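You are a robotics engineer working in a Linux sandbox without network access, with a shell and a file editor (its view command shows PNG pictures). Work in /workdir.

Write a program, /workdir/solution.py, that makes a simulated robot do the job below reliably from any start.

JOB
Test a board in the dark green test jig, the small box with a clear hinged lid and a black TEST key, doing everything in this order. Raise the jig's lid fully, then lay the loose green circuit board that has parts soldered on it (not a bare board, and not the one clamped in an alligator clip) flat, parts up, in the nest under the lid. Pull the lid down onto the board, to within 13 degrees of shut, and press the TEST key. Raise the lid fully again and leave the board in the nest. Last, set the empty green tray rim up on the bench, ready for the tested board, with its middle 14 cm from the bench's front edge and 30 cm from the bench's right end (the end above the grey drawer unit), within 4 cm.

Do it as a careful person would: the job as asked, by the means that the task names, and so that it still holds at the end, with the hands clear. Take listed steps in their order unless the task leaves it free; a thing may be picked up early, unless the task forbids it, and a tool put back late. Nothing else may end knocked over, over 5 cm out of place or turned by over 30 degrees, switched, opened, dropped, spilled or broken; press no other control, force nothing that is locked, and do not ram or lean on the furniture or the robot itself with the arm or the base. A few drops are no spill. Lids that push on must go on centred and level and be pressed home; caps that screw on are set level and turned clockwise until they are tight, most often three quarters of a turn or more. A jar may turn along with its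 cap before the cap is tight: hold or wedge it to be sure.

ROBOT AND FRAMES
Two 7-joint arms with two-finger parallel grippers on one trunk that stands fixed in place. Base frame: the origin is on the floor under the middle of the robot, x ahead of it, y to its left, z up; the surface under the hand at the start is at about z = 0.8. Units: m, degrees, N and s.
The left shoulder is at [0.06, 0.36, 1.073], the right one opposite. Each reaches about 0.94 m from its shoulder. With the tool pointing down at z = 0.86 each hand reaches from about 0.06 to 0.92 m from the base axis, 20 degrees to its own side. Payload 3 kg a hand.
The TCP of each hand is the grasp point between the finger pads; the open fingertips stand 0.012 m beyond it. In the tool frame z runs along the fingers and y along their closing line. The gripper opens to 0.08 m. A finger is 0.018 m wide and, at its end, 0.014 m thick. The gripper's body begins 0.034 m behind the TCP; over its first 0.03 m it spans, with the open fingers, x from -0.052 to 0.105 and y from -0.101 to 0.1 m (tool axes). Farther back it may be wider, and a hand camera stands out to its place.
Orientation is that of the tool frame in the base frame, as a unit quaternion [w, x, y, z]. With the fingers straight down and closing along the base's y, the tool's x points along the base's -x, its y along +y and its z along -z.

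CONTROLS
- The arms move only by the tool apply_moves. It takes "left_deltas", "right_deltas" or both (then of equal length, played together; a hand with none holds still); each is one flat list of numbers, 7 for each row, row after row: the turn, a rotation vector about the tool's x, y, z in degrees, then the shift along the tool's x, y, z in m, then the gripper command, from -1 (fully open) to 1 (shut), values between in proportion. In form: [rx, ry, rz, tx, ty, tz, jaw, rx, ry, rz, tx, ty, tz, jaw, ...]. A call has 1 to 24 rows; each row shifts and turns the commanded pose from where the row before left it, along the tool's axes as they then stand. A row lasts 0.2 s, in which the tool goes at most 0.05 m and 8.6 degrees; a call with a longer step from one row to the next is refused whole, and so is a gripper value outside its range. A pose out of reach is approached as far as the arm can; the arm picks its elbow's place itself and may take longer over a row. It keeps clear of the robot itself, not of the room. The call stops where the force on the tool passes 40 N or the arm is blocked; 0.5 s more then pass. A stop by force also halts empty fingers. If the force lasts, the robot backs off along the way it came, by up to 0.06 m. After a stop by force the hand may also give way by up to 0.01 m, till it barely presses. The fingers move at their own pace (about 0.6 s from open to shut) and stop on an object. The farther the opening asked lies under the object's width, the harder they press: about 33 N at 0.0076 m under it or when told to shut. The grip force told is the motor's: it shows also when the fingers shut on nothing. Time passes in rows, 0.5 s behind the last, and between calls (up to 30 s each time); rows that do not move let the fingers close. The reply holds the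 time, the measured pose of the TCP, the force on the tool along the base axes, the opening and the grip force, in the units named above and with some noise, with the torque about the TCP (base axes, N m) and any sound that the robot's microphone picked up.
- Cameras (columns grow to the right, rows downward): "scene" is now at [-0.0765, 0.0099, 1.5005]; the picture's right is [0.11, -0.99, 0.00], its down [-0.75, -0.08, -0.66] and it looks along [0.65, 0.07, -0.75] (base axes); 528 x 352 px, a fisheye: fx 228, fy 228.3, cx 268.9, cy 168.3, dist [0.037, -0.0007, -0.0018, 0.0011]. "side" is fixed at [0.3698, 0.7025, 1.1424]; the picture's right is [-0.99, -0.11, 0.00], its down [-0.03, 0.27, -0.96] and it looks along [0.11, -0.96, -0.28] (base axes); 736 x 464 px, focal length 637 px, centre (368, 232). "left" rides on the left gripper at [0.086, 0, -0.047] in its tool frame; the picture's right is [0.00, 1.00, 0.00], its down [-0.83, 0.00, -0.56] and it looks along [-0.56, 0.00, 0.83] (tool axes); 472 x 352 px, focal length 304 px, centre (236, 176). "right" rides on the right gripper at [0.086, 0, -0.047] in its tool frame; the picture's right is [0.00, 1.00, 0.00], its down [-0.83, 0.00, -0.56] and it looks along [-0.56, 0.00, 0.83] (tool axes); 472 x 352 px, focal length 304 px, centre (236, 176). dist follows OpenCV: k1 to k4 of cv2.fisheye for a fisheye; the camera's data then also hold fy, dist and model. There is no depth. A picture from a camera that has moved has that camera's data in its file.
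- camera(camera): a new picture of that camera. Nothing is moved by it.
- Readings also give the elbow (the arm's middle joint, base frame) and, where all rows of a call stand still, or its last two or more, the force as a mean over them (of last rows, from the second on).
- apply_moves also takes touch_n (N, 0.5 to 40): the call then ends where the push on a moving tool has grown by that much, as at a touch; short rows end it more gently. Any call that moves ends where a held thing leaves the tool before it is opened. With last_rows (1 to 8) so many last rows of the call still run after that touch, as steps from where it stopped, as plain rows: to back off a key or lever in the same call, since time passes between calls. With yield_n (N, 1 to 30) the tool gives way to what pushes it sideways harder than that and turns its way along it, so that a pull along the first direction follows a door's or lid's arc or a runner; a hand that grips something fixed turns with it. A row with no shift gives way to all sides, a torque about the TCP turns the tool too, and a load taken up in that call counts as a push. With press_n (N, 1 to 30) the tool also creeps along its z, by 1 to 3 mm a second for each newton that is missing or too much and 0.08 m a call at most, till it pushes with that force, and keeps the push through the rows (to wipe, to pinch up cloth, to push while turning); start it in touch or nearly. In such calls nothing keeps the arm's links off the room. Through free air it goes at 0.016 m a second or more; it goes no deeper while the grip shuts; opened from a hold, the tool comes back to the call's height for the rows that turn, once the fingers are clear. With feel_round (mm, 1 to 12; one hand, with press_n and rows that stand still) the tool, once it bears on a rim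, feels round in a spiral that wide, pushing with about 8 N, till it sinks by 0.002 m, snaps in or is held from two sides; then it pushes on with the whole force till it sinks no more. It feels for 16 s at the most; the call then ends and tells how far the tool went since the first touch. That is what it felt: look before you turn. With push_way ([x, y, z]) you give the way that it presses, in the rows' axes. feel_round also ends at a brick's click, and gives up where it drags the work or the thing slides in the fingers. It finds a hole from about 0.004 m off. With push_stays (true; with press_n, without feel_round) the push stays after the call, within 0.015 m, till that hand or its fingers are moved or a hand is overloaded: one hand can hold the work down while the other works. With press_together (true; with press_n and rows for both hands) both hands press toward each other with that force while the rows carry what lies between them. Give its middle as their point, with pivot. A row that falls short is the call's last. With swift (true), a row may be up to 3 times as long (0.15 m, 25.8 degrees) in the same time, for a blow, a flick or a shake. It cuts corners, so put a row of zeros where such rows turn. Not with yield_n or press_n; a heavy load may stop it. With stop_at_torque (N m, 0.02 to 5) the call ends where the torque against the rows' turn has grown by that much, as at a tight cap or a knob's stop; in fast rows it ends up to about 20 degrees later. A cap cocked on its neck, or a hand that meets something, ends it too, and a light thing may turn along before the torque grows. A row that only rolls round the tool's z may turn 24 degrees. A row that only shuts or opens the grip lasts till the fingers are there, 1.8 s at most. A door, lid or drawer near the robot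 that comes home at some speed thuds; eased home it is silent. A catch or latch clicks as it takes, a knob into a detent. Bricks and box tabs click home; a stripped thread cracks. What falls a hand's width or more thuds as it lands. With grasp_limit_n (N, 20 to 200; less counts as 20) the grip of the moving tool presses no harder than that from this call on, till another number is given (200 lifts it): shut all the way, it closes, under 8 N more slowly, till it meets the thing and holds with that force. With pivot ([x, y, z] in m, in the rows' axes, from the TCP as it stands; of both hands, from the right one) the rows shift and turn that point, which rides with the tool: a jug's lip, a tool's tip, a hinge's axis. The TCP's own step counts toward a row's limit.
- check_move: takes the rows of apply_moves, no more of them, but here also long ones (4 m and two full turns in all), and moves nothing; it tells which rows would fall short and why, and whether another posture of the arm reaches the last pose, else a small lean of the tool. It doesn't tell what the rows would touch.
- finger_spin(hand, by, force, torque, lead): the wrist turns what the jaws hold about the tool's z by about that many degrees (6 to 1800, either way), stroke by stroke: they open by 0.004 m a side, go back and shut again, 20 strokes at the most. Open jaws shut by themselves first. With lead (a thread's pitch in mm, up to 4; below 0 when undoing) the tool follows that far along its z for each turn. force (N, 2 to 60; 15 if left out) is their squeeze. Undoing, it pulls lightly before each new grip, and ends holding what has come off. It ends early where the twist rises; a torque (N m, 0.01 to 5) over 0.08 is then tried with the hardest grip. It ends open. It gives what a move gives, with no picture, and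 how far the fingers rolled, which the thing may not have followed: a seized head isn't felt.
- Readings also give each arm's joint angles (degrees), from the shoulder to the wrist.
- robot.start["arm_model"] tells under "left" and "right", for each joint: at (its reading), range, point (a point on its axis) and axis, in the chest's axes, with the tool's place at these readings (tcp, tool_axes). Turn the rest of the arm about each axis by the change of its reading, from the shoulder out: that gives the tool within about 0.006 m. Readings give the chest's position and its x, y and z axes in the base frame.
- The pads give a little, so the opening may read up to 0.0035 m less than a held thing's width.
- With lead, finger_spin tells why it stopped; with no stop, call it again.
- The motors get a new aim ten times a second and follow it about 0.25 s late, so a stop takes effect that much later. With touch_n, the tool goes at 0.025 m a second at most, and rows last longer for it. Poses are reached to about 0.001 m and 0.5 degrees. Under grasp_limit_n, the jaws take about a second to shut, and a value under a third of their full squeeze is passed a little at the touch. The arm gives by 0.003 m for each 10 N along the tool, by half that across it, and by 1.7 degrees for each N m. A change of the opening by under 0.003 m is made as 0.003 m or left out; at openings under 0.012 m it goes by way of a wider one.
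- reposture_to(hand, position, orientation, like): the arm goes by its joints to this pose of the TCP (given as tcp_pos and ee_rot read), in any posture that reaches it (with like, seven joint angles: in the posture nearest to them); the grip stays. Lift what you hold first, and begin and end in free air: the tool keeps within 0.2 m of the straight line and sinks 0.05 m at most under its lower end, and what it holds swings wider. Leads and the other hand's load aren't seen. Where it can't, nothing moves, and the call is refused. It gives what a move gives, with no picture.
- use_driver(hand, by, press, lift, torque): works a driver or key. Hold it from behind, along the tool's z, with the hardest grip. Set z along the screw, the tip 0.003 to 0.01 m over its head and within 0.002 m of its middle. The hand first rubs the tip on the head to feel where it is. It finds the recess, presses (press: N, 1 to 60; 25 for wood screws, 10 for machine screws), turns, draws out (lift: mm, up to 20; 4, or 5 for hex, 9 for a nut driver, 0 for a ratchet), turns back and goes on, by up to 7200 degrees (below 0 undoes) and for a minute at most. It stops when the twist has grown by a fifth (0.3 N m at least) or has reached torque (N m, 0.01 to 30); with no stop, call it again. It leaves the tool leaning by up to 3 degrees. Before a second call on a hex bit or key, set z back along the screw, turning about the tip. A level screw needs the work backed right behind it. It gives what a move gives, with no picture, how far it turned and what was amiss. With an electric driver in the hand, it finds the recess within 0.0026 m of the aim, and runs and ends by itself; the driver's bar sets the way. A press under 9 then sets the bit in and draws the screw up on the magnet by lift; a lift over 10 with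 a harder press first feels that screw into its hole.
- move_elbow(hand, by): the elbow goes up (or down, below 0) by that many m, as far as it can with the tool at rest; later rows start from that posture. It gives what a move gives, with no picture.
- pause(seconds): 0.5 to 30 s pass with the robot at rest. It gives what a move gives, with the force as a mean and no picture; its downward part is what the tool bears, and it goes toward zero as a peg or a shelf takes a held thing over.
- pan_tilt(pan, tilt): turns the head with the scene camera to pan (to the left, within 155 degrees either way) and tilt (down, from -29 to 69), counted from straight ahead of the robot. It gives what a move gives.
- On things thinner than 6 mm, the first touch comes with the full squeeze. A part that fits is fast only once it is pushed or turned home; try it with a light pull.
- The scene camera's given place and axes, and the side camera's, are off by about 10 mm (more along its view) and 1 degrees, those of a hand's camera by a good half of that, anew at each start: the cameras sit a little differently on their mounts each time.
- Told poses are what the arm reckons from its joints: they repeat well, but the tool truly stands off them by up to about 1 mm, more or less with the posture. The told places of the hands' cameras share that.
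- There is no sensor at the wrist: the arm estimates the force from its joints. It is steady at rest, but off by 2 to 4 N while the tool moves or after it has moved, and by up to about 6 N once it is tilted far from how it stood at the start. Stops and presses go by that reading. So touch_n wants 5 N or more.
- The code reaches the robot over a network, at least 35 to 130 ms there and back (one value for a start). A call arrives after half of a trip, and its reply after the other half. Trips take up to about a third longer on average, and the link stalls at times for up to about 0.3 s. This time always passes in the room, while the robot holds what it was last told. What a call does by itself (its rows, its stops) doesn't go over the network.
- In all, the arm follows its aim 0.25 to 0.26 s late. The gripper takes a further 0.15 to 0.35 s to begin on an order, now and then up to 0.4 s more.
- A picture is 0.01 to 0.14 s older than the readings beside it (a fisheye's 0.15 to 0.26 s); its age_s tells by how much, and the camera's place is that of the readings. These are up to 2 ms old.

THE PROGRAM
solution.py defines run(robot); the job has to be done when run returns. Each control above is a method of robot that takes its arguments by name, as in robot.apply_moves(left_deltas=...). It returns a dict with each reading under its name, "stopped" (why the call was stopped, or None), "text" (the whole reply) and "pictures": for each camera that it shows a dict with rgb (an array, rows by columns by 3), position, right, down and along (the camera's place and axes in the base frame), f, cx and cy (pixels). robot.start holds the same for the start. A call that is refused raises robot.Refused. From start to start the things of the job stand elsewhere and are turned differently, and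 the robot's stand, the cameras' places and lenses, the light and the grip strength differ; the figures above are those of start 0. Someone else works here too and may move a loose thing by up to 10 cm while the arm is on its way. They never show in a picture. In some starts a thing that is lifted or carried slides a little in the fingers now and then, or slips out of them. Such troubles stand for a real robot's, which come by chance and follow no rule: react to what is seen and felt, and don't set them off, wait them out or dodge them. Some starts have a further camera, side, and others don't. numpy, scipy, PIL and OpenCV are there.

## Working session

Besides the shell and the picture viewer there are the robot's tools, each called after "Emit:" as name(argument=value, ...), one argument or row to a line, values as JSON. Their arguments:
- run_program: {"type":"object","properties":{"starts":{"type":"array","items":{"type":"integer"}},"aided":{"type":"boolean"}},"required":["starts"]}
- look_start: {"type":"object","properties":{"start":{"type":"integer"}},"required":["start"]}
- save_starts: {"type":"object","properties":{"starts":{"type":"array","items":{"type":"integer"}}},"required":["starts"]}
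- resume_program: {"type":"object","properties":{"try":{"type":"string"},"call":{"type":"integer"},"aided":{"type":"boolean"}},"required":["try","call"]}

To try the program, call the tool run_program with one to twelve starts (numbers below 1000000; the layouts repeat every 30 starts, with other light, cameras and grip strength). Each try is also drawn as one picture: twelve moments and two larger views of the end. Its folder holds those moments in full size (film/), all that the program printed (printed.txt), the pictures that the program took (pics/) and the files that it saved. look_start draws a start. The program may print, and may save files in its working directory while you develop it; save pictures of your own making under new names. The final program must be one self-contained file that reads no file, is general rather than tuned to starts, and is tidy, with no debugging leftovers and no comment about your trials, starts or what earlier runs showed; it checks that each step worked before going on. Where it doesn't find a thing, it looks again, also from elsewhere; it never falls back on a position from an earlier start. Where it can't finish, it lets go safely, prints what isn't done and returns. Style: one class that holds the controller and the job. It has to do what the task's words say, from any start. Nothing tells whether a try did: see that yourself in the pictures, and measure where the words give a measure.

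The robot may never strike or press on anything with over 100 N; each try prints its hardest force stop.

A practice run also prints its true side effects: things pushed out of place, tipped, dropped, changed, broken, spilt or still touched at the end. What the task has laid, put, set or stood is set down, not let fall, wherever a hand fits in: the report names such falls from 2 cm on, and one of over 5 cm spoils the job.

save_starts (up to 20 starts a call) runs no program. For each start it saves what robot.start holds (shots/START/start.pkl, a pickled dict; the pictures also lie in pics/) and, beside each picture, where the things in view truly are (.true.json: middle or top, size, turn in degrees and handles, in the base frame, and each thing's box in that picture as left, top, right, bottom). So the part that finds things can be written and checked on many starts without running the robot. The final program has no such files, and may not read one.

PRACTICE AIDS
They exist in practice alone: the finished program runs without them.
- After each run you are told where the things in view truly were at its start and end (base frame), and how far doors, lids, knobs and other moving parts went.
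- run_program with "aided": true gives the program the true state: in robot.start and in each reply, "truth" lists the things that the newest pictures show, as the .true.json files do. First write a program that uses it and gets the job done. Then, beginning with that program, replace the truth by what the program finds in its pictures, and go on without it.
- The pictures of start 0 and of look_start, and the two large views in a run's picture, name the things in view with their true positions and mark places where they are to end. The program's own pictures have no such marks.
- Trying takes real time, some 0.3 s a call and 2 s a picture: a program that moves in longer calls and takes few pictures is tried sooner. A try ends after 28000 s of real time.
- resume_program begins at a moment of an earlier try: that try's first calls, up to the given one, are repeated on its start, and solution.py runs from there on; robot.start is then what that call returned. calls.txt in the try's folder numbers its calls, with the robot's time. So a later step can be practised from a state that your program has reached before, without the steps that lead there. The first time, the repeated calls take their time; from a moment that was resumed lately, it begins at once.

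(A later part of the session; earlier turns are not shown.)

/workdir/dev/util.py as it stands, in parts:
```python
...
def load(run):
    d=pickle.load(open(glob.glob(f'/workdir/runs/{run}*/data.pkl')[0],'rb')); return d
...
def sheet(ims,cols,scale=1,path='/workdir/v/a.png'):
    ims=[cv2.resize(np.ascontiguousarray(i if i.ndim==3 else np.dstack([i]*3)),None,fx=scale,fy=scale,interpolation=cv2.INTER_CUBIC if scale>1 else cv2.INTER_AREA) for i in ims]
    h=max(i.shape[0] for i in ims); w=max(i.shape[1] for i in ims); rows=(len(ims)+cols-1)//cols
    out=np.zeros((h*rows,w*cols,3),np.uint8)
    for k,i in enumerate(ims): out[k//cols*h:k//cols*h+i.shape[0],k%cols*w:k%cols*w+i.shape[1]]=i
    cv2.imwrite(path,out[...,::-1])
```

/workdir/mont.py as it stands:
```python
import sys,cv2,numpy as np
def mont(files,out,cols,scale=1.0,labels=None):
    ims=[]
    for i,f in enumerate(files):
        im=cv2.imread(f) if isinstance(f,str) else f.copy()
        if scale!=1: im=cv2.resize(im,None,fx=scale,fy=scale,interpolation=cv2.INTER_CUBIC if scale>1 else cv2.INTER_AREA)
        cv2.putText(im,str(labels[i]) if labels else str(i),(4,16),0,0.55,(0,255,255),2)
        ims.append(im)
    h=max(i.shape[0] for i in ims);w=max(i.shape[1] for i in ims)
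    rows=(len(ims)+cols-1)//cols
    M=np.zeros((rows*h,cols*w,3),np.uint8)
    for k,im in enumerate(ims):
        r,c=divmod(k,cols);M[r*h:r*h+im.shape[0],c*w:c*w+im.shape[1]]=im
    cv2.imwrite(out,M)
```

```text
truly, at the end (base frame, m): test jig lid middle [0.69, -0.06, 0.887], turned to 99.3 degrees (shut 0.0, open 100.0); finished circuit board middle [0.649, -0.061, 0.843], turned -88.0 degrees; test jig nest top [0.648, -0.061, 0.841], turned -89.0 degrees; green pass tray middle [0.439, -0.102, 0.807], turned 112.0 degrees; workbench middle [0.75, 0.45, 0.4], turned -90.0 degrees; soldering iron middle [0.627, 0.508, 0.939], turned 4.0 degrees; prototype circuit board middle [0.633, 0.454, 0.851], turned -88.0 degrees; bare circuit board middle [0.582, 0.447, 0.803], turned 90.0 degrees; alligator clip lever middle [0.657, 0.451, 0.858], turned to -0.2 degrees (shut -3.0, open 22.0); iron rest middle [0.657, 0.552, 0.899], turned -90.0 degrees; alligator clip middle [0.671, 0.451, 0.855], turned to -0.0 degrees (shut 0.0, open 90.0); board test jig plug middle [0.635, -0.338, 0.838], turned 180.0 degrees; tweezers arm middle [0.619, 0.384, 0.807], turned to -0.0 degrees (shut 0.0, open 2.0); tweezers middle [0.617, 0.385, 0.804], turned -90.0 degrees; syringe plunger middle [0.651, 0.428, 0.817], slid to 0.0 (shut 0.0, open 0.027); alligator clip lever middle [0.676, 0.338, 0.863], turned to -0.1 degrees (shut 0.0, open 22.0)
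truly, parts that move: test jig lid turns from 0 (shut) to 100 (open) degrees: -0 at the start, -0 to 100 on the way, 99.3 at the end; test key slides from 0 (shut) to 2 (open) mm: -0 at the start, -0 to 1.5 on the way, -0 at the end; alligator clip lever turns from 0 (shut) to 22 (open) degrees: -0.1 at the start, -0.1 to -0.1 on the way, -0.1 at the end; alligator clip turns from 0 (shut) to 90 (open) degrees: 0 at the start, 0 to 0 on the way, -0 at the end; helping hands bar turns from 0 (shut) to 35 (open) degrees: 0 at the start, 0 to 0 on the way, 0 at the end; alligator clip lever turns from -3 (shut) to 22 (open) degrees: -0.2 at the start, -0.2 to -0.2 on the way, -0.2 at the end; alligator clip lever turns from -3 (shut) to 22 (open) degrees: -0.2 at the start, -0.2 to -0.2 on the way, -0.2 at the end; hot plate switch turns from -12 (shut) to 12 (open) degrees: -12 at the start, -12 to -12 on the way, -12 at the end
The board is tested and lies in the open jig; the tray stands ready.

start 247: the program ran to its end; ended at 268 s after 160 calls; force stops 0; side effects: none; picture: runs/030_start247/film.png
truly, at the start (base frame, m): test jig lid middle [0.595, -0.11, 0.851], turned to -0.0 degrees (shut 0.0, open 100.0); finished circuit board middle [0.59, 0.2, 0.805], turned -90.0 degrees; test jig nest top [0.596, -0.11, 0.841], turned -90.0 degrees; test key middle [0.53, -0.145, 0.822], slid to -0.0 (shut 0.0, open 0.002); green pass tray middle [0.408, -0.048, 0.807], turned 92.0 degrees; workbench middle [0.7, 0.4, 0.4], turned -90.0 degrees; reflow hot plate middle [0.61, 0.08, 0.836], turned -90.0 degrees; alligator clip lever middle [0.626, 0.288, 0.863], turned to -0.1 degrees (shut 0.0, open 22.0); alligator clip middle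 [0.634, 0.288, 0.86], turned to 0.0 degrees (shut 0.0, open 90.0); hot plate switch middle [0.542, 0.042, 0.83], turned to -12.0 degrees (shut -12.0, open 12.0); cleaner lid middle [0.844, 0.05, 0.899], turned to -0.0 degrees (shut 0.0, open 105.0); board test jig cord middle [0.585, -0.265, 0.818]; board test jig plug middle [0.585, -0.388, 0.838], turned 180.0 degrees; antistatic brush middle [0.518, 0.085, 0.808], turned -90.0 degrees; cleaner tank middle [0.84, 0.05, 0.87], turned -90.0 degrees; helping hands bar middle [0.656, 0.348, 0.867], turned to 0.0 degrees (shut 0.0, open 35.0)
truly, at the end (base frame, m): test jig lid middle [0.641, -0.106, 0.887], turned to 98.9 degrees (shut 0.0, open 100.0); finished circuit board middle [0.599, -0.108, 0.843], turned -88.0 degrees; test jig nest top [0.599, -0.108, 0.841], turned -88.0 degrees; test key middle [0.534, -0.146, 0.822], slid to -0.0 (shut 0.0, open 0.002); green pass tray middle [0.388, -0.144, 0.807], turned 93.0 degrees; workbench middle [0.7, 0.4, 0.4], turned -90.0 degrees; soldering iron middle [0.577, 0.458, 0.939], turned 4.0 degrees; prototype circuit board middle [0.583, 0.404, 0.851], turned -88.0 degrees; iron rest middle [0.607, 0.502, 0.899], turned -90.0 degrees; board test jig plug middle [0.585, -0.388, 0.838], turned 180.0 degrees; bare circuit board middle [0.532, 0.397, 0.803], turned 90.0 degrees; alligator clip middle [0.621, 0.401, 0.855], turned to -0.0 degrees (shut 0.0, open 90.0); syringe plunger middle [0.601, 0.378, 0.817], slid to 0.0 (shut 0.0, open 0.027); tweezers arm middle [0.569, 0.334, 0.807], turned to -0.0 degrees (shut 0.0, open 2.0); helping hands bar middle [0.656, 0.348, 0.867], turned to 0.0 degrees (shut 0.0, open 35.0); tweezers middle [0.567, 0.335, 0.804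], turned -90.0 degrees
truly, parts that move: test jig lid turns from 0 (shut) to 100 (open) degrees: -0 at the start, -0 to 100 on the way, 98.9 at the end; test key slides from 0 (shut) to 2 (open) mm: -0 at the start, -0 to 1.5 on the way, -0 at the end; alligator clip lever turns from 0 (shut) to 22 (open) degrees: -0.1 at the start, -0.1 to -0.1 on the way, -0.1 at the end; alligator clip turns from 0 (shut) to 90 (open) degrees: 0 at the start, 0 to 0 on the way, -0 at the end; hot plate switch turns from -12 (shut) to 12 (open) degrees: -12 at the start, -12 to -12 on the way, -12 at the end; cleaner lid turns from 0 (shut) to 105 (open) degrees: -0 at the start, -0 to -0 on the way, -0 at the end; helping hands bar turns from 0 (shut) to 35 (open) degrees: 0 at the start, 0 to 0 on the way, 0 at the end; syringe plunger slides from 0 (shut) to 27 (open) mm: 0 at the start, 0 to 0 on the way, 0 at the end
The board is tested and lies in the open jig; the tray stands ready.

start 248: the program ran to its end; ended at 283 s after 178 calls; force stops 0; side effects: none; picture: runs/030_start248/film.png
truly, at the start (base frame, m): test jig lid middle [0.695, -0.16, 0.851], turned to -0.0 degrees (shut 0.0, open 100.0); finished circuit board middle [0.69, 0.15, 0.805], turned -90.0 degrees; test jig nest top [0.696, -0.16, 0.841], turned -90.0 degrees; test key middle [0.63, -0.195, 0.822], slid to -0.0 (shut 0.0, open 0.002); green pass tray middle [0.511, -0.041, 0.807], turned -157.0 degrees; workbench middle [0.8, 0.35, 0.4], turned -90.0 degrees; board test jig plug middle [0.685, -0.438, 0.838], turned 180.0 degrees; board test jig cord middle [0.685, -0.315, 0.818]; board test jig middle [0.685, -0.16, 0.827], turned -90.0 degrees; reflow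 hot plate plug middle [0.795, -0.438, 0.838], turned 180.0 degrees; reflow hot plate cord middle [0.8, -0.197, 0.81]; antistatic brush middle [0.618, 0.035, 0.808], turned -90.0 degrees; hot plate switch middle [0.642, -0.008, 0.83], turned to -12.0 degrees (shut -12.0, open 12.0); ultrasonic cleaner plug middle [0.905, -0.438, 0.838], turned 180.0 degrees
truly, at the end (base frame, m): test jig lid middle [0.74, -0.161, 0.887], turned to 99.8 degrees (shut 0.0, open 100.0); finished circuit board middle [0.698, -0.161, 0.843], turned -90.0 degrees; test jig nest top [0.697, -0.16, 0.841], turned -91.0 degrees; test key middle [0.631, -0.195, 0.822], slid to -0.0 (shut 0.0, open 0.002); green pass tray middle [0.487, -0.201, 0.807], turned -158.0 degrees; workbench middle [0.8, 0.35, 0.4], turned -90.0 degrees; soldering iron middle [0.677, 0.408, 0.939], turned 4.0 degrees; board test jig plug middle [0.685, -0.438, 0.838], turned 180.0 degrees; iron rest middle [0.707, 0.452, 0.899], turned -90.0 degrees; prototype circuit board middle [0.683, 0.354, 0.851], turned -88.0 degrees; bare circuit board middle [0.632, 0.347, 0.803], turned 90.0 degrees; iron cord middle [0.686, 0.686, 0.851]; board test jig cord middle [0.685, -0.315, 0.818]
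truly, parts that move: test jig lid turns from 0 (shut) to 100 (open) degrees: -0 at the start, -0 to 100 on the way, 99.8 at the end; test key slides from 0 (shut) to 2 (open) mm: -0 at the start, -0 to 1.5 on the way, -0 at the end; hot plate switch turns from -12 (shut) to 12 (open) degrees: -12 at the start, -12 to -12 on the way, -12 at the end; cleaner start key slides from 0 (shut) to 2 (open) mm: -0 at the start, -0 to -0 on the way, -0 at the end; cleaner lid turns from 0 (shut) to 105 (open) degrees: -0 at the start, -0 to -0 on the way, -0 at the end; syringe plunger slides from 0 (shut) to 27 (open) mm: 0 at the start, 0 to 0 on the way, 0 at the end; tweezers arm turns from 0 (shut) to 2 (open) degrees: -0 at the start, -0 to -0 on the way, -0 at the end; alligator clip lever turns from 0 (shut) to 22 (open) degrees: -0.1 at the start, -0.1 to -0.1 on the way, -0.1 at the end
The board is tested and lies in the open jig; the tray stands ready.

start 249: the program ran to its end; ended at 245 s after 155 calls; force stops 0; side effects: none; picture: runs/030_start249/film.png
truly, at the start (base frame, m): test jig lid middle [0.595, -0.06, 0.851], turned to -0.0 degrees (shut 0.0, open 100.0); finished circuit board middle [0.59, 0.25, 0.805], turned -90.0 degrees; test jig nest top [0.596, -0.06, 0.841], turned -90.0 degrees; test key middle [0.53, -0.095, 0.822], slid to -0.0 (shut 0.0, open 0.002); green pass tray middle [0.405, 0.039, 0.807], turned -129.0 degrees; workbench middle [0.7, 0.45, 0.4], turned -90.0 degrees; alligator clip lever middle [0.626, 0.338, 0.863], turned to -0.1 degrees (shut 0.0, open 22.0); board test jig plug middle [0.585, -0.338, 0.838], turned -180.0 degrees; alligator clip middle [0.634, 0.338, 0.86], turned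 to 0.0 degrees (shut 0.0, open 90.0); reflow hot plate middle [0.61, 0.13, 0.836], turned -90.0 degrees; hot plate switch middle [0.542, 0.092, 0.83], turned to -12.0 degrees (shut -12.0, open 12.0); reflow hot plate plug middle [0.695, -0.338, 0.838], turned 180.0 degrees; antistatic brush middle [0.518, 0.135, 0.808], turned -90.0 degrees; board test jig cord middle [0.585, -0.214, 0.818]; helping hands bar middle [0.656, 0.398, 0.867], turned to 0.0 degrees (shut 0.0, open 35.0); tweezers middle [0.567, 0.385, 0.804], turned -90.0 degrees
truly, at the end (base frame, m): test jig lid middle [0.641, -0.062, 0.887], turned to 99.4 degrees (shut 0.0, open 100.0); finished circuit board middle [0.599, -0.062, 0.843], turned -91.0 degrees; test jig nest top [0.599, -0.061, 0.841], turned -91.0 degrees; test key middle [0.532, -0.095, 0.822], slid to -0.0 (shut 0.0, open 0.002); green pass tray middle [0.404, -0.11, 0.807], turned -132.0 degrees; workbench middle [0.7, 0.45, 0.4], turned -90.0 degrees; soldering iron middle [0.577, 0.509, 0.939], turned 4.0 degrees; prototype circuit board middle [0.583, 0.454, 0.851], turned -88.0 degrees; iron rest middle [0.607, 0.552, 0.899], turned -90.0 degrees; alligator clip middle [0.621, 0.451, 0.855], turned to -0.0 degrees (shut 0.0, open 90.0); board test jig plug middle [0.585, -0.338, 0.838], turned -180.0 degrees; syringe plunger middle [0.601, 0.428, 0.817], slid to 0.0 (shut 0.0, open 0.027); tweezers arm middle [0.569, 0.384, 0.807], turned to -0.0 degrees (shut 0.0, open 2.0); tweezers middle [0.567, 0.385, 0.804], turned -90.0 degrees; helping hands bar middle [0.656, 0.398, 0.867], turned to 0.0 degrees (shut 0.0, open 35.0); alligator clip lever middle [0.626, 0.338, 0.863], turned to -0.1 degrees (shut 0.0, open 22.0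)
truly, parts that move: test jig lid turns from 0 (shut) to 100 (open) degrees: -0 at the start, -0 to 100 on the way, 99.4 at the end; test key slides from 0 (shut) to 2 (open) mm: -0 at the start, -0 to 1.5 on the way, -0 at the end; alligator clip lever turns from 0 (shut) to 22 (open) degrees: -0.1 at the start, -0.1 to -0.1 on the way, -0.1 at the end; alligator clip turns from 0 (shut) to 90 (open) degrees: 0 at the start, 0 to 0 on the way, -0 at the end; hot plate switch turns from -12 (shut) to 12 (open) degrees: -12 at the start, -12 to -12 on the way, -12 at the end; helping hands bar turns from 0 (shut) to 35 (open) degrees: 0 at the start, 0 to 0 on the way, 0 at the end; alligator clip lever turns from -3 (shut) to 22 (open) degrees: -0.2 at the start, -0.2 to -0.2 on the way, -0.2 at the end; syringe plunger slides from 0 (shut) to 27 (open) mm: 0 at the start, 0 to 0 on the way, 0 at the end
The board is tested and lies in the open jig; the tray stands ready.

start 250: the program ran to its end; ended at 366 s after 233 calls; force stops 0; side effects: none; picture: runs/030_start250/film.png
truly, at the start (base frame, m): test jig lid middle [0.595, -0.11, 0.851], turned to -0.0 degrees (shut 0.0, open 100.0); finished circuit board middle [0.59, 0.2, 0.805], turned -90.0 degrees; test jig nest top [0.596, -0.11, 0.841], turned -90.0 degrees; test key middle [0.53, -0.145, 0.822], slid to -0.0 (shut 0.0, open 0.002); green pass tray middle [0.414, -0.043, 0.807], turned 155.0 degrees; workbench middle [0.7, 0.4, 0.4], turned -90.0 degrees; alligator clip lever middle [0.626, 0.288, 0.863], turned to -0.1 degrees (shut 0.0, open 22.0); alligator clip middle [0.634, 0.288, 0.86], turned to 0.0 degrees (shut 0.0, open 90.0); board test jig plug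 middle [0.585, -0.388, 0.838], turned 180.0 degrees; board test jig cord middle [0.585, -0.265, 0.818]; reflow hot plate middle [0.61, 0.08, 0.836], turned -90.0 degrees; helping hands bar middle [0.656, 0.348, 0.867], turned to 0.0 degrees (shut 0.0, open 35.0); hot plate switch middle [0.542, 0.042, 0.83], turned to -12.0 degrees (shut -12.0, open 12.0); soldering iron middle [0.577, 0.458, 0.939], turned 4.0 degrees; alligator clip lever middle [0.607, 0.401, 0.858], turned to -0.2 degrees (shut -3.0, open 22.0); antistatic brush middle [0.518, 0.085, 0.808], turned -90.0 degrees
truly, at the end (base frame, m): test jig lid middle [0.64, -0.112, 0.887], turned to 99.8 degrees (shut 0.0, open 100.0); finished circuit board middle [0.598, -0.111, 0.843], turned -91.0 degrees; test jig nest top [0.597, -0.111, 0.841], turned -91.0 degrees; test key middle [0.531, -0.145, 0.822], slid to -0.0 (shut 0.0, open 0.002); green pass tray middle [0.389, -0.15, 0.807], turned 155.0 degrees; workbench middle [0.7, 0.4, 0.4], turned -90.0 degrees; soldering iron middle [0.577, 0.458, 0.939], turned 4.0 degrees; prototype circuit board middle [0.583, 0.404, 0.851], turned -88.0 degrees; iron rest middle [0.607, 0.502, 0.899], turned -90.0 degrees; board test jig plug middle [0.585, -0.388, 0.838], turned 180.0 degrees; helping hands bar middle [0.656, 0.348, 0.867], turned to 0.0 degrees (shut 0.0, open 35.0); tweezers middle [0.567, 0.335, 0.804], turned -90.0 degrees; solder paste syringe middle [0.6, 0.322, 0.815], turned -90.0 degrees; alligator clip lever middle [0.626, 0.288, 0.863], turned to -0.1 degrees (shut 0.0, open 22.0); alligator clip middle [0.634, 0.288, 0.86], turned to 0.0 degrees (shut 0.0, open 90.0); reflow hot plate plug middle [0.695, -0.388, 0.838], turned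 180.0 degrees
truly, parts that move: test jig lid turns from 0 (shut) to 100 (open) degrees: -0 at the start, -0 to 100 on the way, 99.8 at the end; test key slides from 0 (shut) to 2 (open) mm: -0 at the start, -0 to 1.5 on the way, -0 at the end; alligator clip lever turns from 0 (shut) to 22 (open) degrees: -0.1 at the start, -0.1 to -0.1 on the way, -0.1 at the end; alligator clip turns from 0 (shut) to 90 (open) degrees: 0 at the start, 0 to 0 on the way, 0 at the end; helping hands bar turns from 0 (shut) to 35 (open) degrees: 0 at the start, 0 to 0 on the way, 0 at the end; hot plate switch turns from -12 (shut) to 12 (open) degrees: -12 at the start, -12 to -12 on the way, -12 at the end; alligator clip lever turns from -3 (shut) to 22 (open) degrees: -0.2 at the start, -0.2 to -0.2 on the way, -0.2 at the end; alligator clip lever turns from -3 (shut) to 22 (open) degrees: -0.2 at the start, -0.2 to -0.2 on the way, -0.2 at the end
The board is tested and lies in the open jig; the tray stands ready.

start 251: the program ran to its end; ended at 252 s after 144 calls; force stops 0; side effects: none; picture: runs/030_start251/film.png
truly, at the start (base frame, m): test jig lid middle [0.595, -0.11, 0.851], turned to -0.0 degrees (shut 0.0, open 100.0); finished circuit board middle [0.59, 0.2, 0.805], turned -90.0 degrees; test jig nest top [0.596, -0.11, 0.841], turned -90.0 degrees; green pass tray middle [0.417, -0.015, 0.807], turned 153.0 degrees; workbench middle [0.7, 0.4, 0.4], turned -90.0 degrees; board test jig plug middle [0.585, -0.388, 0.838], turned 180.0 degrees; reflow hot plate plug middle [0.695, -0.388, 0.838], turned 180.0 degrees; board test jig cord middle [0.585, -0.265, 0.818]; alligator clip lever middle [0.626, 0.288, 0.863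], turned to -0.1 degrees (shut 0.0, open 22.0); alligator clip middle [0.634, 0.288, 0.86], turned to 0.0 degrees (shut 0.0, open 90.0); ultrasonic cleaner plug middle [0.805, -0.388, 0.838], turned 180.0 degrees; soldering iron middle [0.577, 0.458, 0.939], turned 4.0 degrees; helping hands bar middle [0.656, 0.348, 0.867], turned to 0.0 degrees (shut 0.0, open 35.0); reflow hot plate middle [0.61, 0.08, 0.836], turned -90.0 degrees; board test jig middle [0.585, -0.11, 0.827], turned -90.0 degrees; hot plate switch middle [0.542, 0.042, 0.83], turned to -12.0 degrees (shut -12.0, open 12.0)
truly, at the end (base frame, m): test jig lid middle [0.64, -0.109, 0.887], turned to 100.0 degrees (shut 0.0, open 100.0); finished circuit board middle [0.597, -0.108, 0.843], turned -89.0 degrees; test jig nest top [0.597, -0.109, 0.841], turned -89.0 degrees; green pass tray middle [0.388, -0.147, 0.807], turned 154.0 degrees; workbench middle [0.7, 0.4, 0.4], turned -90.0 degrees; soldering iron middle [0.577, 0.459, 0.939], turned 4.0 degrees; prototype circuit board middle [0.583, 0.404, 0.851], turned -88.0 degrees; iron rest middle [0.607, 0.502, 0.899], turned -90.0 degrees; board test jig plug middle [0.585, -0.388, 0.838], turned 180.0 degrees; bare circuit board middle [0.532, 0.397, 0.803], turned 90.0 degrees; helping hands bar middle [0.656, 0.348, 0.867], turned to 0.0 degrees (shut 0.0, open 35.0); solder paste syringe middle [0.6, 0.322, 0.815], turned -90.0 degrees; alligator clip lever middle [0.626, 0.288, 0.863], turned to -0.1 degrees (shut 0.0, open 22.0); alligator clip middle [0.634, 0.288, 0.86], turned to 0.0 degrees (shut 0.0, open 90.0); reflow hot plate plug middle [0.695, -0.388, 0.838], turned 180.0 degrees; board test jig cord middle [0.586, -0.264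, 0.818]
truly, parts that move: test jig lid turns from 0 (shut) to 100 (open) degrees: -0 at the start, -0 to 100 on the way, 100 at the end; alligator clip lever turns from 0 (shut) to 22 (open) degrees: -0.1 at the start, -0.1 to -0.1 on the way, -0.1 at the end; alligator clip turns from 0 (shut) to 90 (open) degrees: 0 at the start, 0 to 0 on the way, 0 at the end; helping hands bar turns from 0 (shut) to 35 (open) degrees: 0 at the start, 0 to 0 on the way, 0 at the end; hot plate switch turns from -12 (shut) to 12 (open) degrees: -12 at the start, -12 to -12 on the way, -12 at the end; alligator clip lever turns from -3 (shut) to 22 (open) degrees: -0.2 at the start, -0.2 to -0.2 on the way, -0.2 at the end; test key slides from 0 (shut) to 2 (open) mm: -0 at the start, -0 to 1.5 on the way, -0 at the end; cleaner start key slides from 0 (shut) to 2 (open) mm: -0 at the start, -0 to -0 on the way, -0 at the end
The board is tested and lies in the open jig; the tray stands ready.
```

View /workdir/runs/030_start242/film.png

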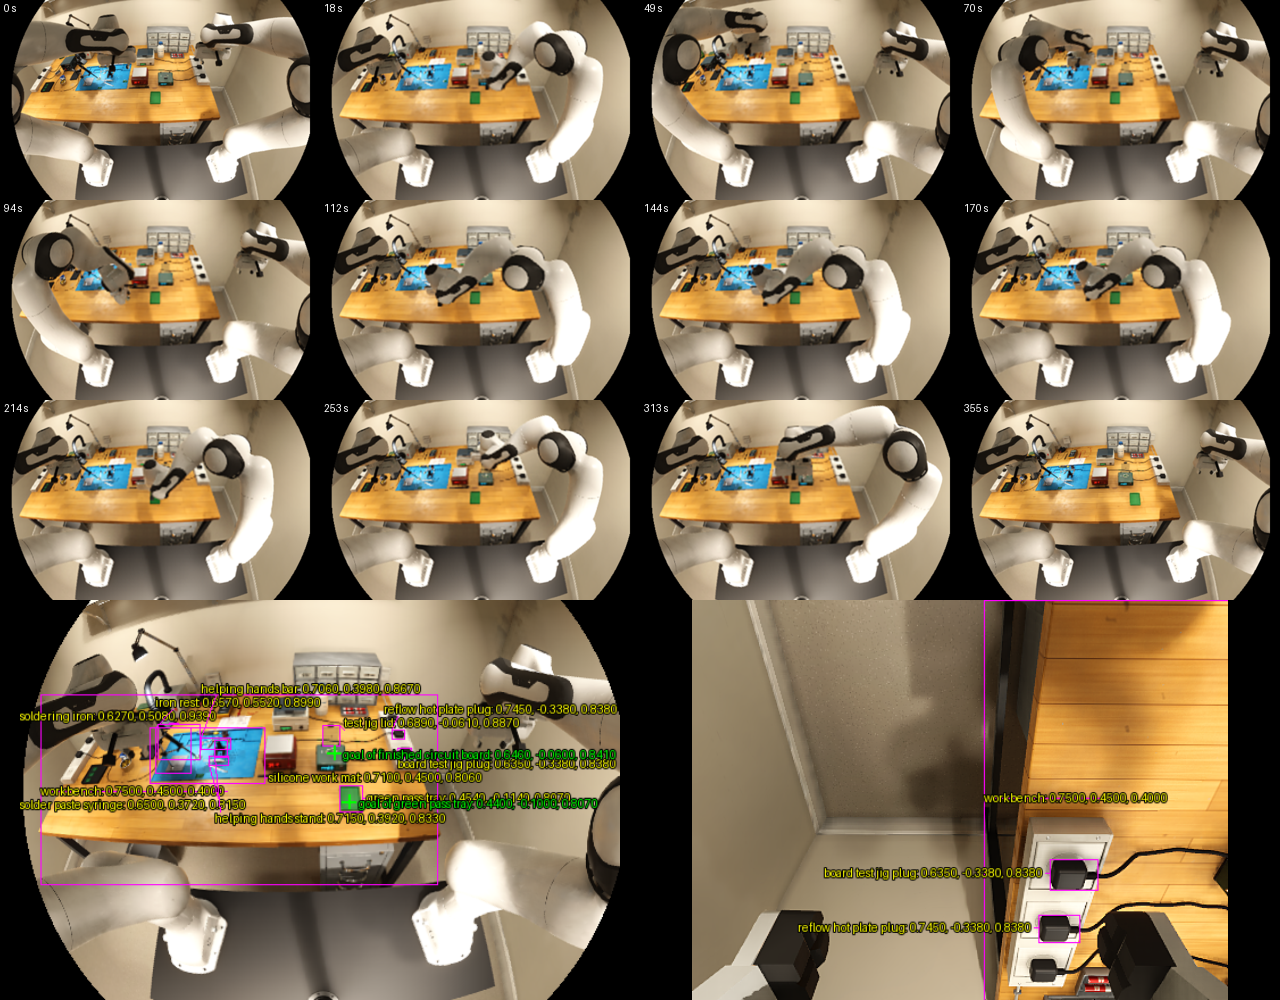

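```bash
cd /workdir && ls runs/030_start242 runs/030_start242/pics | head -60; head -c 1500 runs/030_start242/calls.txt; cat dev/util.py
```

```text
runs/030_start242:
calls.txt
film
film.png
pics
printed.txt
solution.py

runs/030_start242/pics:
000_left.json
000_left.png
000_right.json
000_right.png
000_scene.json
000_scene.png
000_side.json
000_side.png
001_left.json
001_left.png
002_right.json
002_right.png
005_right.json
005_right.png
008_right.json
008_right.png
010_right.json
010_right.png
013_right.json
013_right.png
026_right.json
026_right.png
030_left.json
030_left.png
032_left.json
032_left.png
035_left.json
035_left.png
039_left.json
039_left.png
043_left.json
043_left.png
046_left.json
046_left.png
050_left.json
050_left.png
055_left.json
055_left.png
060_left.json
060_left.png
083_right.json
083_right.png
088_right.json
088_right.png
104_right.json
104_right.png
108_right.json
108_right.png
113_right.json
113_right.png
128_right.json
1 0.1 s camera
2 0.2 s camera
3 2.6 s apply_moves
4 4.0 s apply_moves
5 4.0 s camera
6 6.0 s apply_moves
7 6.1 s camera
8 8.1 s apply_moves
9 8.1 s camera
10 12.3 s apply_moves
11 12.4 s camera
12 15.4 s apply_moves
13 16.9 s apply_moves
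14 18.3 s apply_moves
15 19.5 s apply_moves
16 20.7 s apply_moves
17 21.9 s apply_moves
18 26.6 s apply_moves
19 27.6 s apply_moves
20 28.7 s apply_moves
21 30.7 s apply_moves
22 30.8 s camera
23 35.6 s apply_moves
24 37.5 s apply_moves
25 37.6 s camera
26 39.7 s apply_moves
27 39.8 s camera
28 41.6 s apply_moves
29 41.7 s camera
30 48.6 s check_move
31 51.4 s apply_moves
32 51.5 s camera
33 51.6 s check_move
34 54.8 s apply_moves
35 54.9 s camera
36 55.0 s check_move
37 57.8 s apply_moves
38 57.9 s camera
39 58.1 s check_move
40 60.5 s apply_moves
41 60.5 s camera
42 65.1 s check_move
43 65.2 s check_move
44 69.6 s apply_moves
45 69.7 s camera
46 70.1 s check_move
47 74.1 s apply_moves
48 77.4 s apply_moves
49 77.5 s camera
50 78.6 s apply_moves
51 80.8 s apply_moves
52 81.6 s apply_moves
53 82.8 s apply_moves
54 86.6 s apply_moves
55 88.0 s apply_moves
56 89.2 s apply_moves
57 90.2 s apply_moves
58 91.8 s apply_moves
59 93.0 s apply_moves
60 94.1 s apply_moves
61 95.3 s apply_moves
62 100.4 s apply_moves
63 101.2 s reposture_to
64 101.2 s check_move
65 101.3 s check_move
66 106.4 s apply_moves
67 106.5 s camera
68 106.8 s check_move
69 109.2 s apply_moves
70 112.5 s apply_moves
71 112.5 s camera
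72 113.7 s apply_moves
73 114.5 s apply_movesimport pickle,glob,sys,os,numpy as np,cv2
sys.path.insert(0,'/workdir')
from mont import mont
np.set_printoptions(precision=4,suppress=True,linewidth=200)
def lib(*parts):
    g={}
    src=''.join(open(f).read() for f in sorted(glob.glob('/workdir/dev/p[0-9]*.py')) if not parts or int(os.path.basename(f)[1]) in parts)
    exec(compile(src,'lib','exec'),g); return g
from types import SimpleNamespace as NS
def shot(d):
    p=d['pic']; A=np.c_[p['right'],p['down'],p['along']]; U,_,V=np.linalg.svd(A)
    return NS(rgb=np.ascontiguousarray(p['rgb']),eye=d['pose'][0]+d['pose'][1]@np.array([.086,0,-.047]),axes=U@V,f=p['f'],centre=np.array([p['cx']-.5,p['cy']-.5]),tcp=d['pose'][0],tool=d['pose'][1],opening=d['opening'],tag=d['tag'],hand=d['hand'],truth=d['truth'])
def data(run): return [shot(d) for d in pickle.load(open(f'/workdir/runs/{run}/data.pkl','rb'))]
def load(run):
    d=pickle.load(open(glob.glob(f'/workdir/runs/{run}*/data.pkl')[0],'rb')); return d
def views(run,g):
    d=load(run); last={}
    for s in d['shots']: last[s.hand]=s.mount
    return [g['mounted'](s,last[s.hand]) for s in d['shots']]
def sheet(ims,cols,scale=1,path='/workdir/v/a.png'):
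    ims=[cv2.resize(np.ascontiguousarray(i if i.ndim==3 else np.dstack([i]*3)),None,fx=scale,fy=scale,interpolation=cv2.INTER_CUBIC if scale>1 else cv2.INTER_AREA) for i in ims]
    h=max(i.shape[0] for i in ims); w=max(i.shape[1] for i in ims); rows=(len(ims)+cols-1)//cols
    out=np.zeros((h*rows,w*cols,3),np.uint8)
    for k,i in enumerate(ims): out[k//cols*h:k//cols*h+i.shape[0],k%cols*w:k%cols*w+i.shape[1]]=i
    cv2.imwrite(path,out[...,::-1])
```

```bash
cd /workdir && cat > ps.py <<'E'
import sys,glob,json,cv2,numpy as np,os
from dev.util import sheet
run,a,b=sys.argv[1],int(sys.argv[2]),int(sys.argv[3]); cols=int(sys.argv[4]) if len(sys.argv)>4 else 4; sc=float(sys.argv[5]) if len(sys.argv)>5 else .7
ims=[]
for f in sorted(glob.glob(f'runs/{run}/pics/*.png')):
    n=int(os.path.basename(f)[:3])
    if a<=n<=b:
        im=cv2.imread(f)[...,::-1].copy(); j=json.load(open(f[:-3]+'json'))
        cv2.putText(im,os.path.basename(f)[:-4]+' '+str(np.round(j.get('position',[0]),3)),(3,18),0,.55,(255,0,255),2); ims.append(im)
print(len(ims)); sheet(ims,cols,sc)
E
python ps.py 030_start242 80 230 4 0.72; ls runs/030_start242/pics/*.png | xargs -n1 basename | tr '\n' ' '
```

```text
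22
000_left.png 000_right.png 000_scene.png 000_side.png 001_left.png 002_right.png 005_right.png 008_right.png 010_right.png 013_right.png 026_right.png 030_left.png 032_left.png 035_left.png 039_left.png 043_left.png 046_left.png 050_left.png 055_left.png 060_left.png 083_right.png 088_right.png 104_right.png 108_right.png 113_right.png 128_right.png 132_right.png 137_right.png 155_right.png 159_right.png 164_right.png 168_right.png 173_right.png 177_right.png 181_right.png 196_right.png 204_right.png 206_right.png 219_right.png 221_right.png 228_right.png 230_right.png 232_right.png 245_right.png 247_right.png 251_right.png 254_right.png 263_right.png 266_right.png 276_right.png 
```

View /workdir/v/a.png

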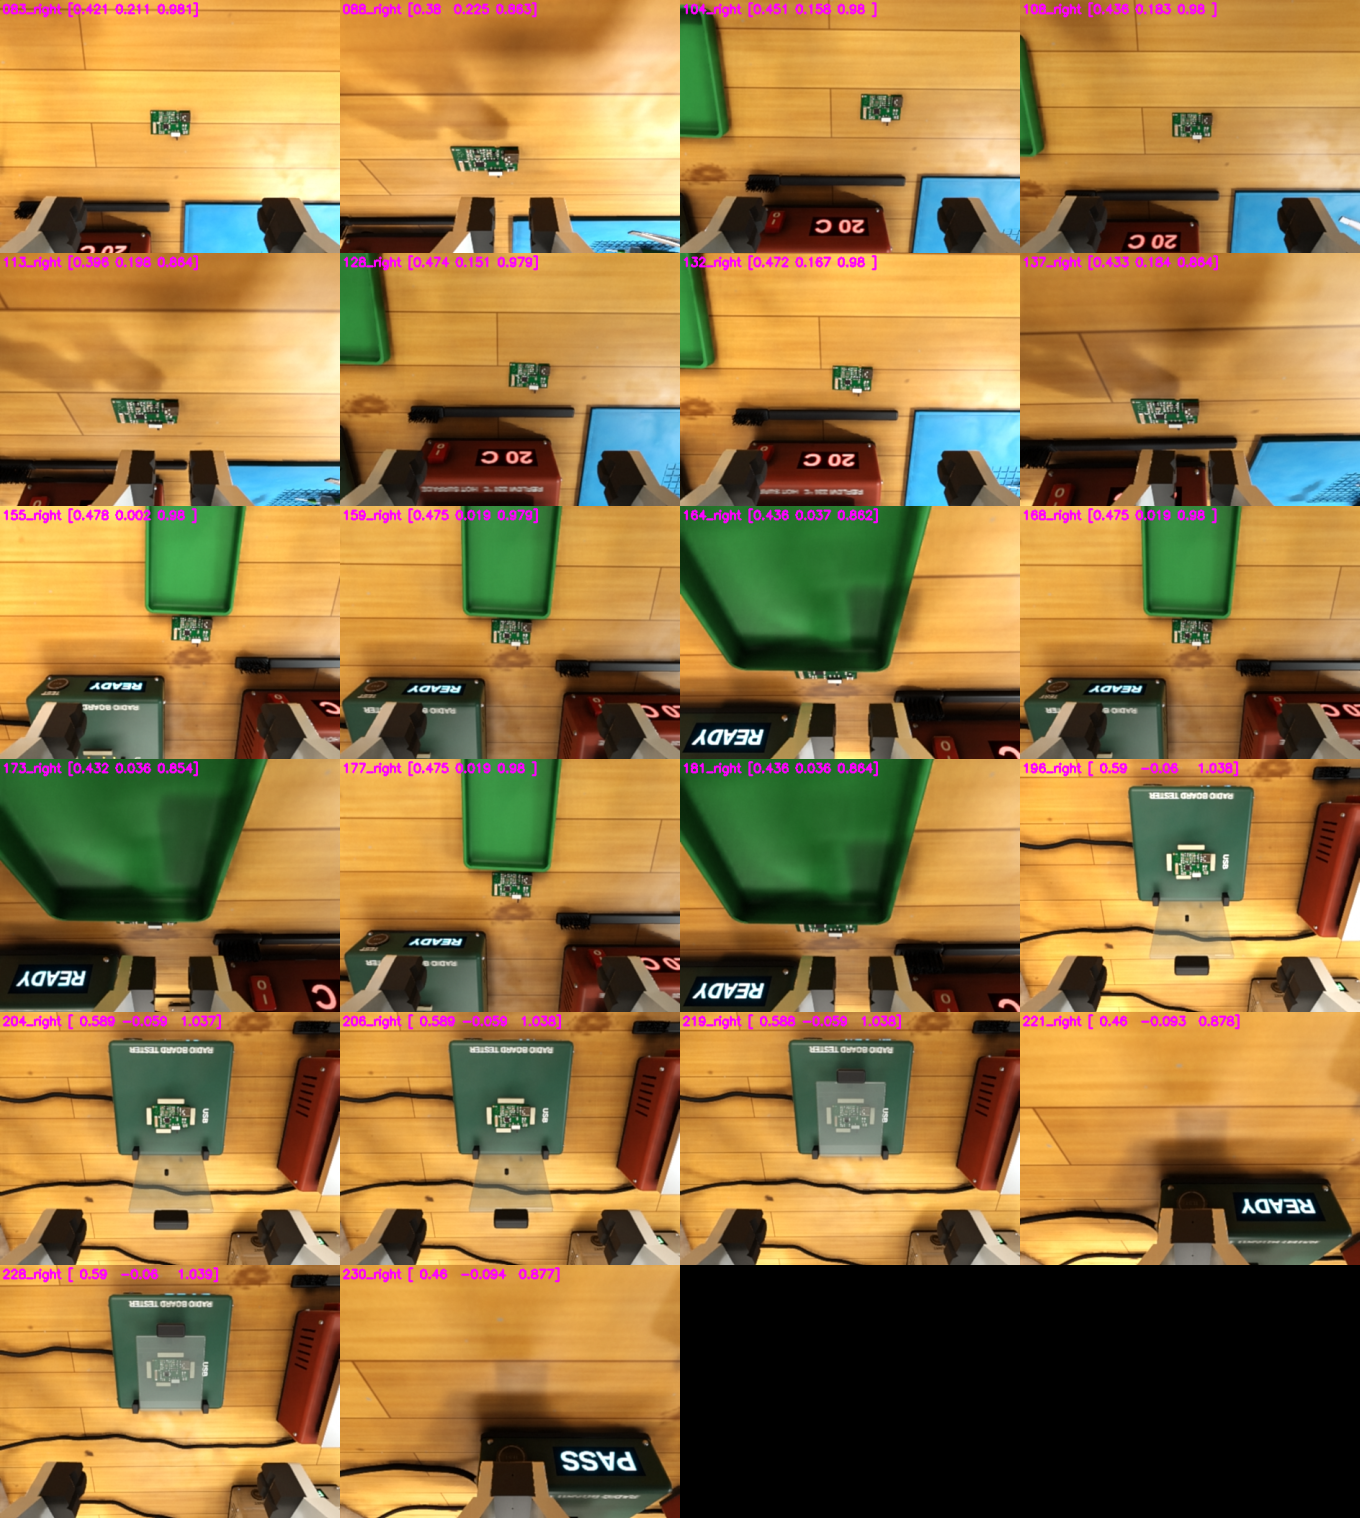

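```bash
cd /workdir && python ps.py 030_start250 48 215 5 0.6; cp v/a.png v/b.png; python ps.py 030_start242 246 300 4 0.72; cp v/a.png v/c.png;  ls runs/030_start249/pics/*.png | xargs -n1 basename | tr '\n' ' '
```

```text
24
6
000_left.png 000_right.png 000_scene.png 000_side.png 001_left.png 002_right.png 005_right.png 008_right.png 010_right.png 013_right.png 025_right.png 029_left.png 031_left.png 034_left.png 038_left.png 042_left.png 045_left.png 049_left.png 054_left.png 059_left.png 081_right.png 085_right.png 090_right.png 116_right.png 118_right.png 129_right.png 131_right.png 139_right.png 141_right.png 143_right.png 154_right.png 156_right.png 159_right.png 163_right.png 166_right.png 169_right.png 173_right.png 183_right.png 
```

View /workdir/v/b.png

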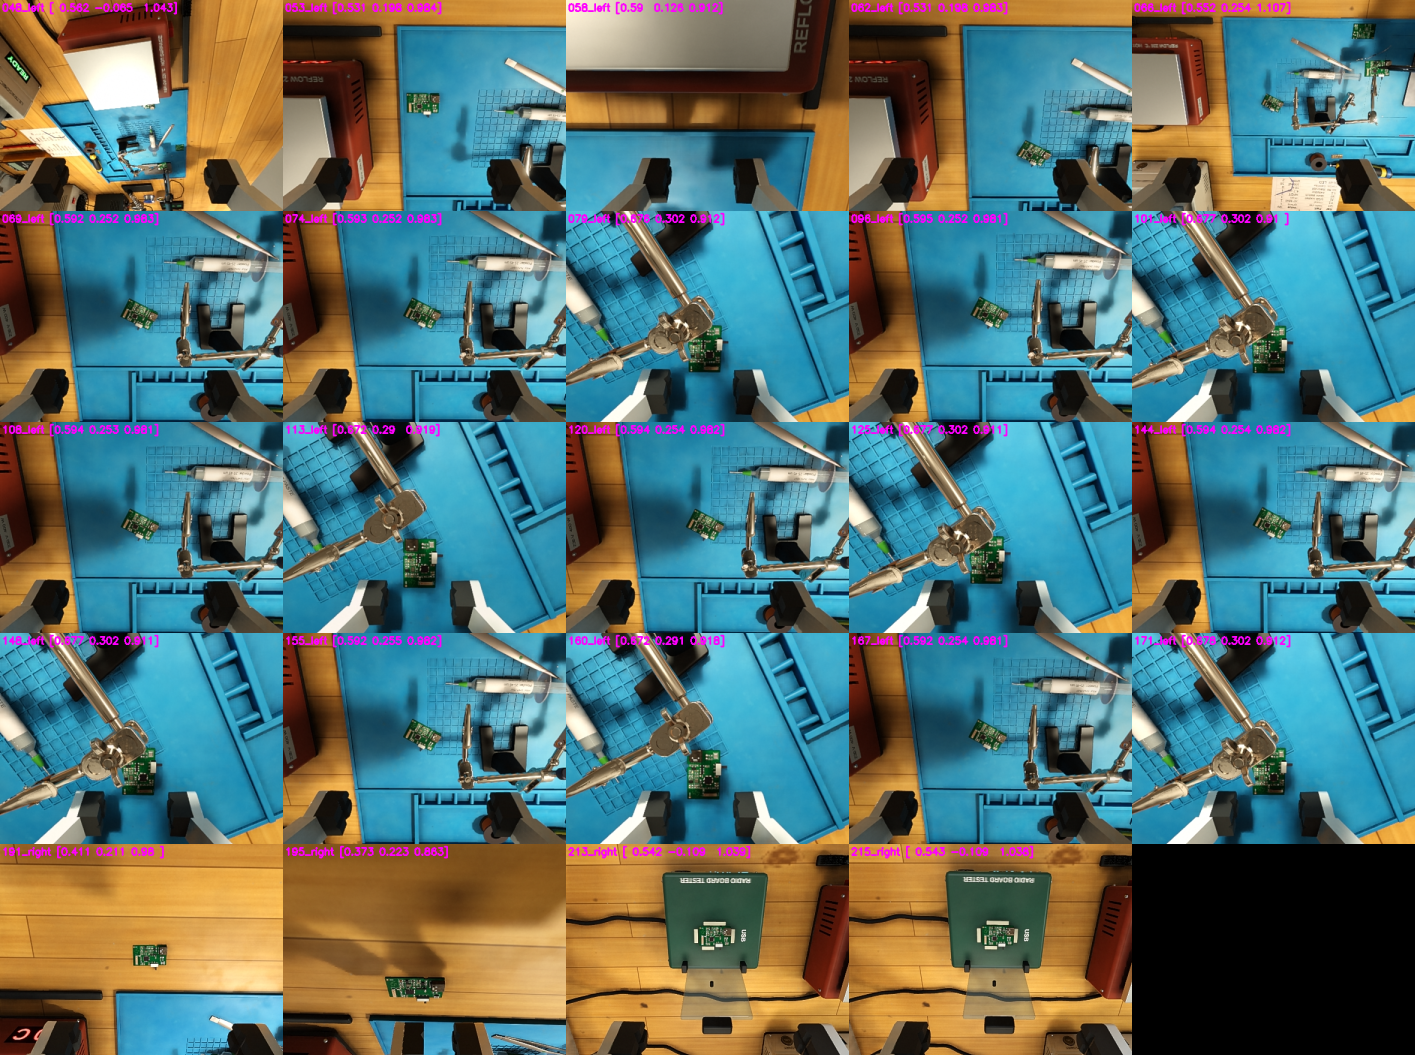

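View /workdir/v/c.png

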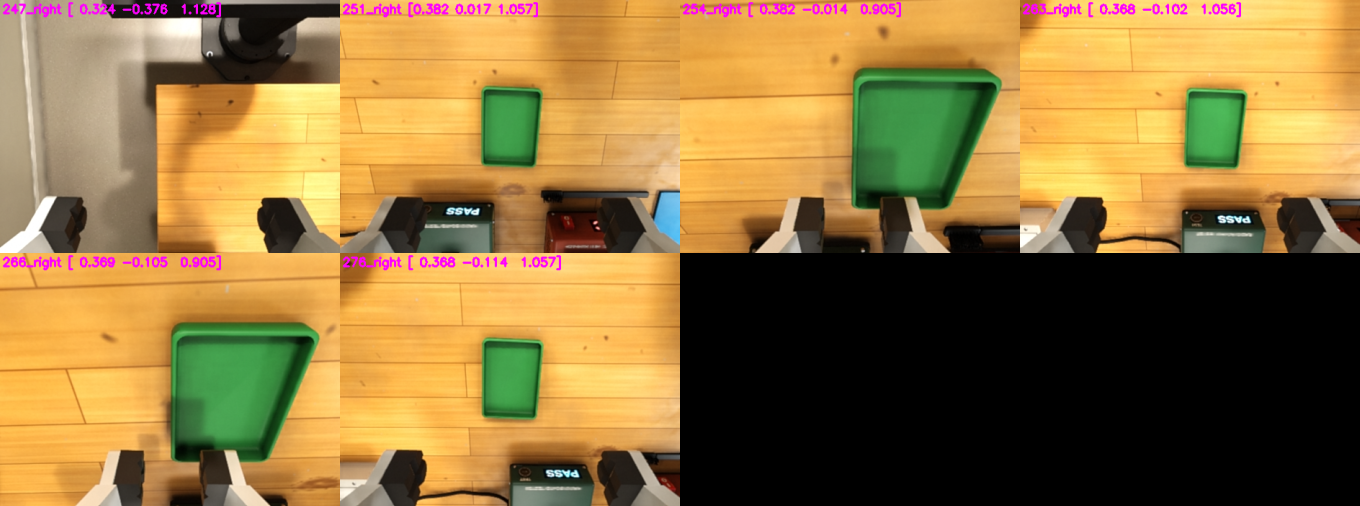

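```bash
cd /workdir && cat runs/030_start242/pics/247_right.json | head -c 600; cat > cc.py <<'E'
import sys,glob,json,cv2,numpy as np,os
from dev.util import *
g=lib()
from scipy.spatial.transform import Rotation
def V(f):
    j=json.load(open(f[:-3]+'json')); A=Rotation.from_matrix(np.c_[j['right'],j['down'],j['along']]).as_matrix()
    return NS(rgb=cv2.imread(f)[...,::-1].copy(),eye=np.array(j['position']),axes=A,f=j['f'],centre=np.array([j['cx'],j['cy']])-.5)
if __name__=='__main__':
  ims=[]
  for d in sorted(glob.glob('runs/030_start*')):
    for f in sorted(glob.glob(d+'/pics/*_right.png')):
        v=V(f)
        if abs(v.eye[2]-1.128)<.004 and v.eye[1]<-.3 and v.eye[0]<.42:
            c,w=g['bench_corner'](v)
            print(f,c.at,round(c.yaw,2),w,g['placed'](c,g['TRAY_FROM_CORNER']))
            if '242' in d or '249' in d:
                wood,blue=g['is_wood'](v.rgb),g['hues'](v.rgb)[1]
                m=wood&(blue<.55*np.median(blue[wood])); ims+= [v.rgb,(m*255).astype(np.uint8)]
  sheet(ims,2)
E
python cc.py
```

```text
{"position": [0.3241, -0.3764, 1.1279], "right": [0.0085, 1.0, -0.0023], "down": [0.9943, -0.0082, 0.1055], "along": [0.1054, -0.0032, -0.9945], "f": 304.5, "cx": 236.0, "cy": 176.0, "age_s": 0.053}runs/030_start240/pics/148_right.png [ 0.3052 -0.5048  0.8   ] 0.88 True [ 0.4405 -0.2027  0.8   ]
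runs/030_start241/pics/175_right.png [ 0.3547 -0.4557  0.8   ] 1.08 True [ 0.489  -0.1531  0.8   ]
runs/030_start242/pics/247_right.png [ 0.2896 -0.4007  0.8   ] -4.29 True [ 0.4517 -0.112   0.8   ]
runs/030_start243/pics/159_right.png [ 0.2906 -0.4056  0.8   ] 0.25 True [ 0.4292 -0.105   0.8   ]
runs/030_start244/pics/158_right.png [ 0.2535 -0.4464  0.8   ] 1.25 True [ 0.387  -0.1434  0.8   ]
runs/030_start245/pics/171_right.png [ 0.3012 -0.4512  0.8   ] -0.27 True [ 0.4426 -0.1519  0.8   ]
runs/030_start246/pics/157_right.png [ 0.3017 -0.4071  0.8   ] 0.65 True [ 0.4383 -0.1056  0.8   ]
runs/030_start247/pics/172_right.png [ 0.254  -0.4434  0.8   ] 0.93 True [ 0.3892 -0.1412  0.8   ]
runs/030_start248/pics/179_right.png [ 0.3471 -0.5003  0.8   ] 0.69 True [ 0.4835 -0.1986  0.8   ]
runs/030_start249/pics/156_right.png [ 0.2515 -0.4035  0.8   ] -3.22 True [ 0.4081 -0.1118  0.8   ]
runs/030_start250/pics/000_right.png [ 0.3965 -0.4393  0.8   ] -0.02 False [ 0.5366 -0.1394  0.8   ]
runs/030_start250/pics/002_right.png [ 0.3967 -0.4393  0.8   ] -0.03 False [ 0.5368 -0.1394  0.8   ]
runs/030_start250/pics/252_right.png [ 0.2573 -0.4398  0.8   ] -0.17 True [ 0.3982 -0.1403  0.8   ]
runs/030_start251/pics/145_right.png [ 0.2504 -0.4444  0.8   ] 0.64 True [ 0.3871 -0.1428  0.8   ]
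```

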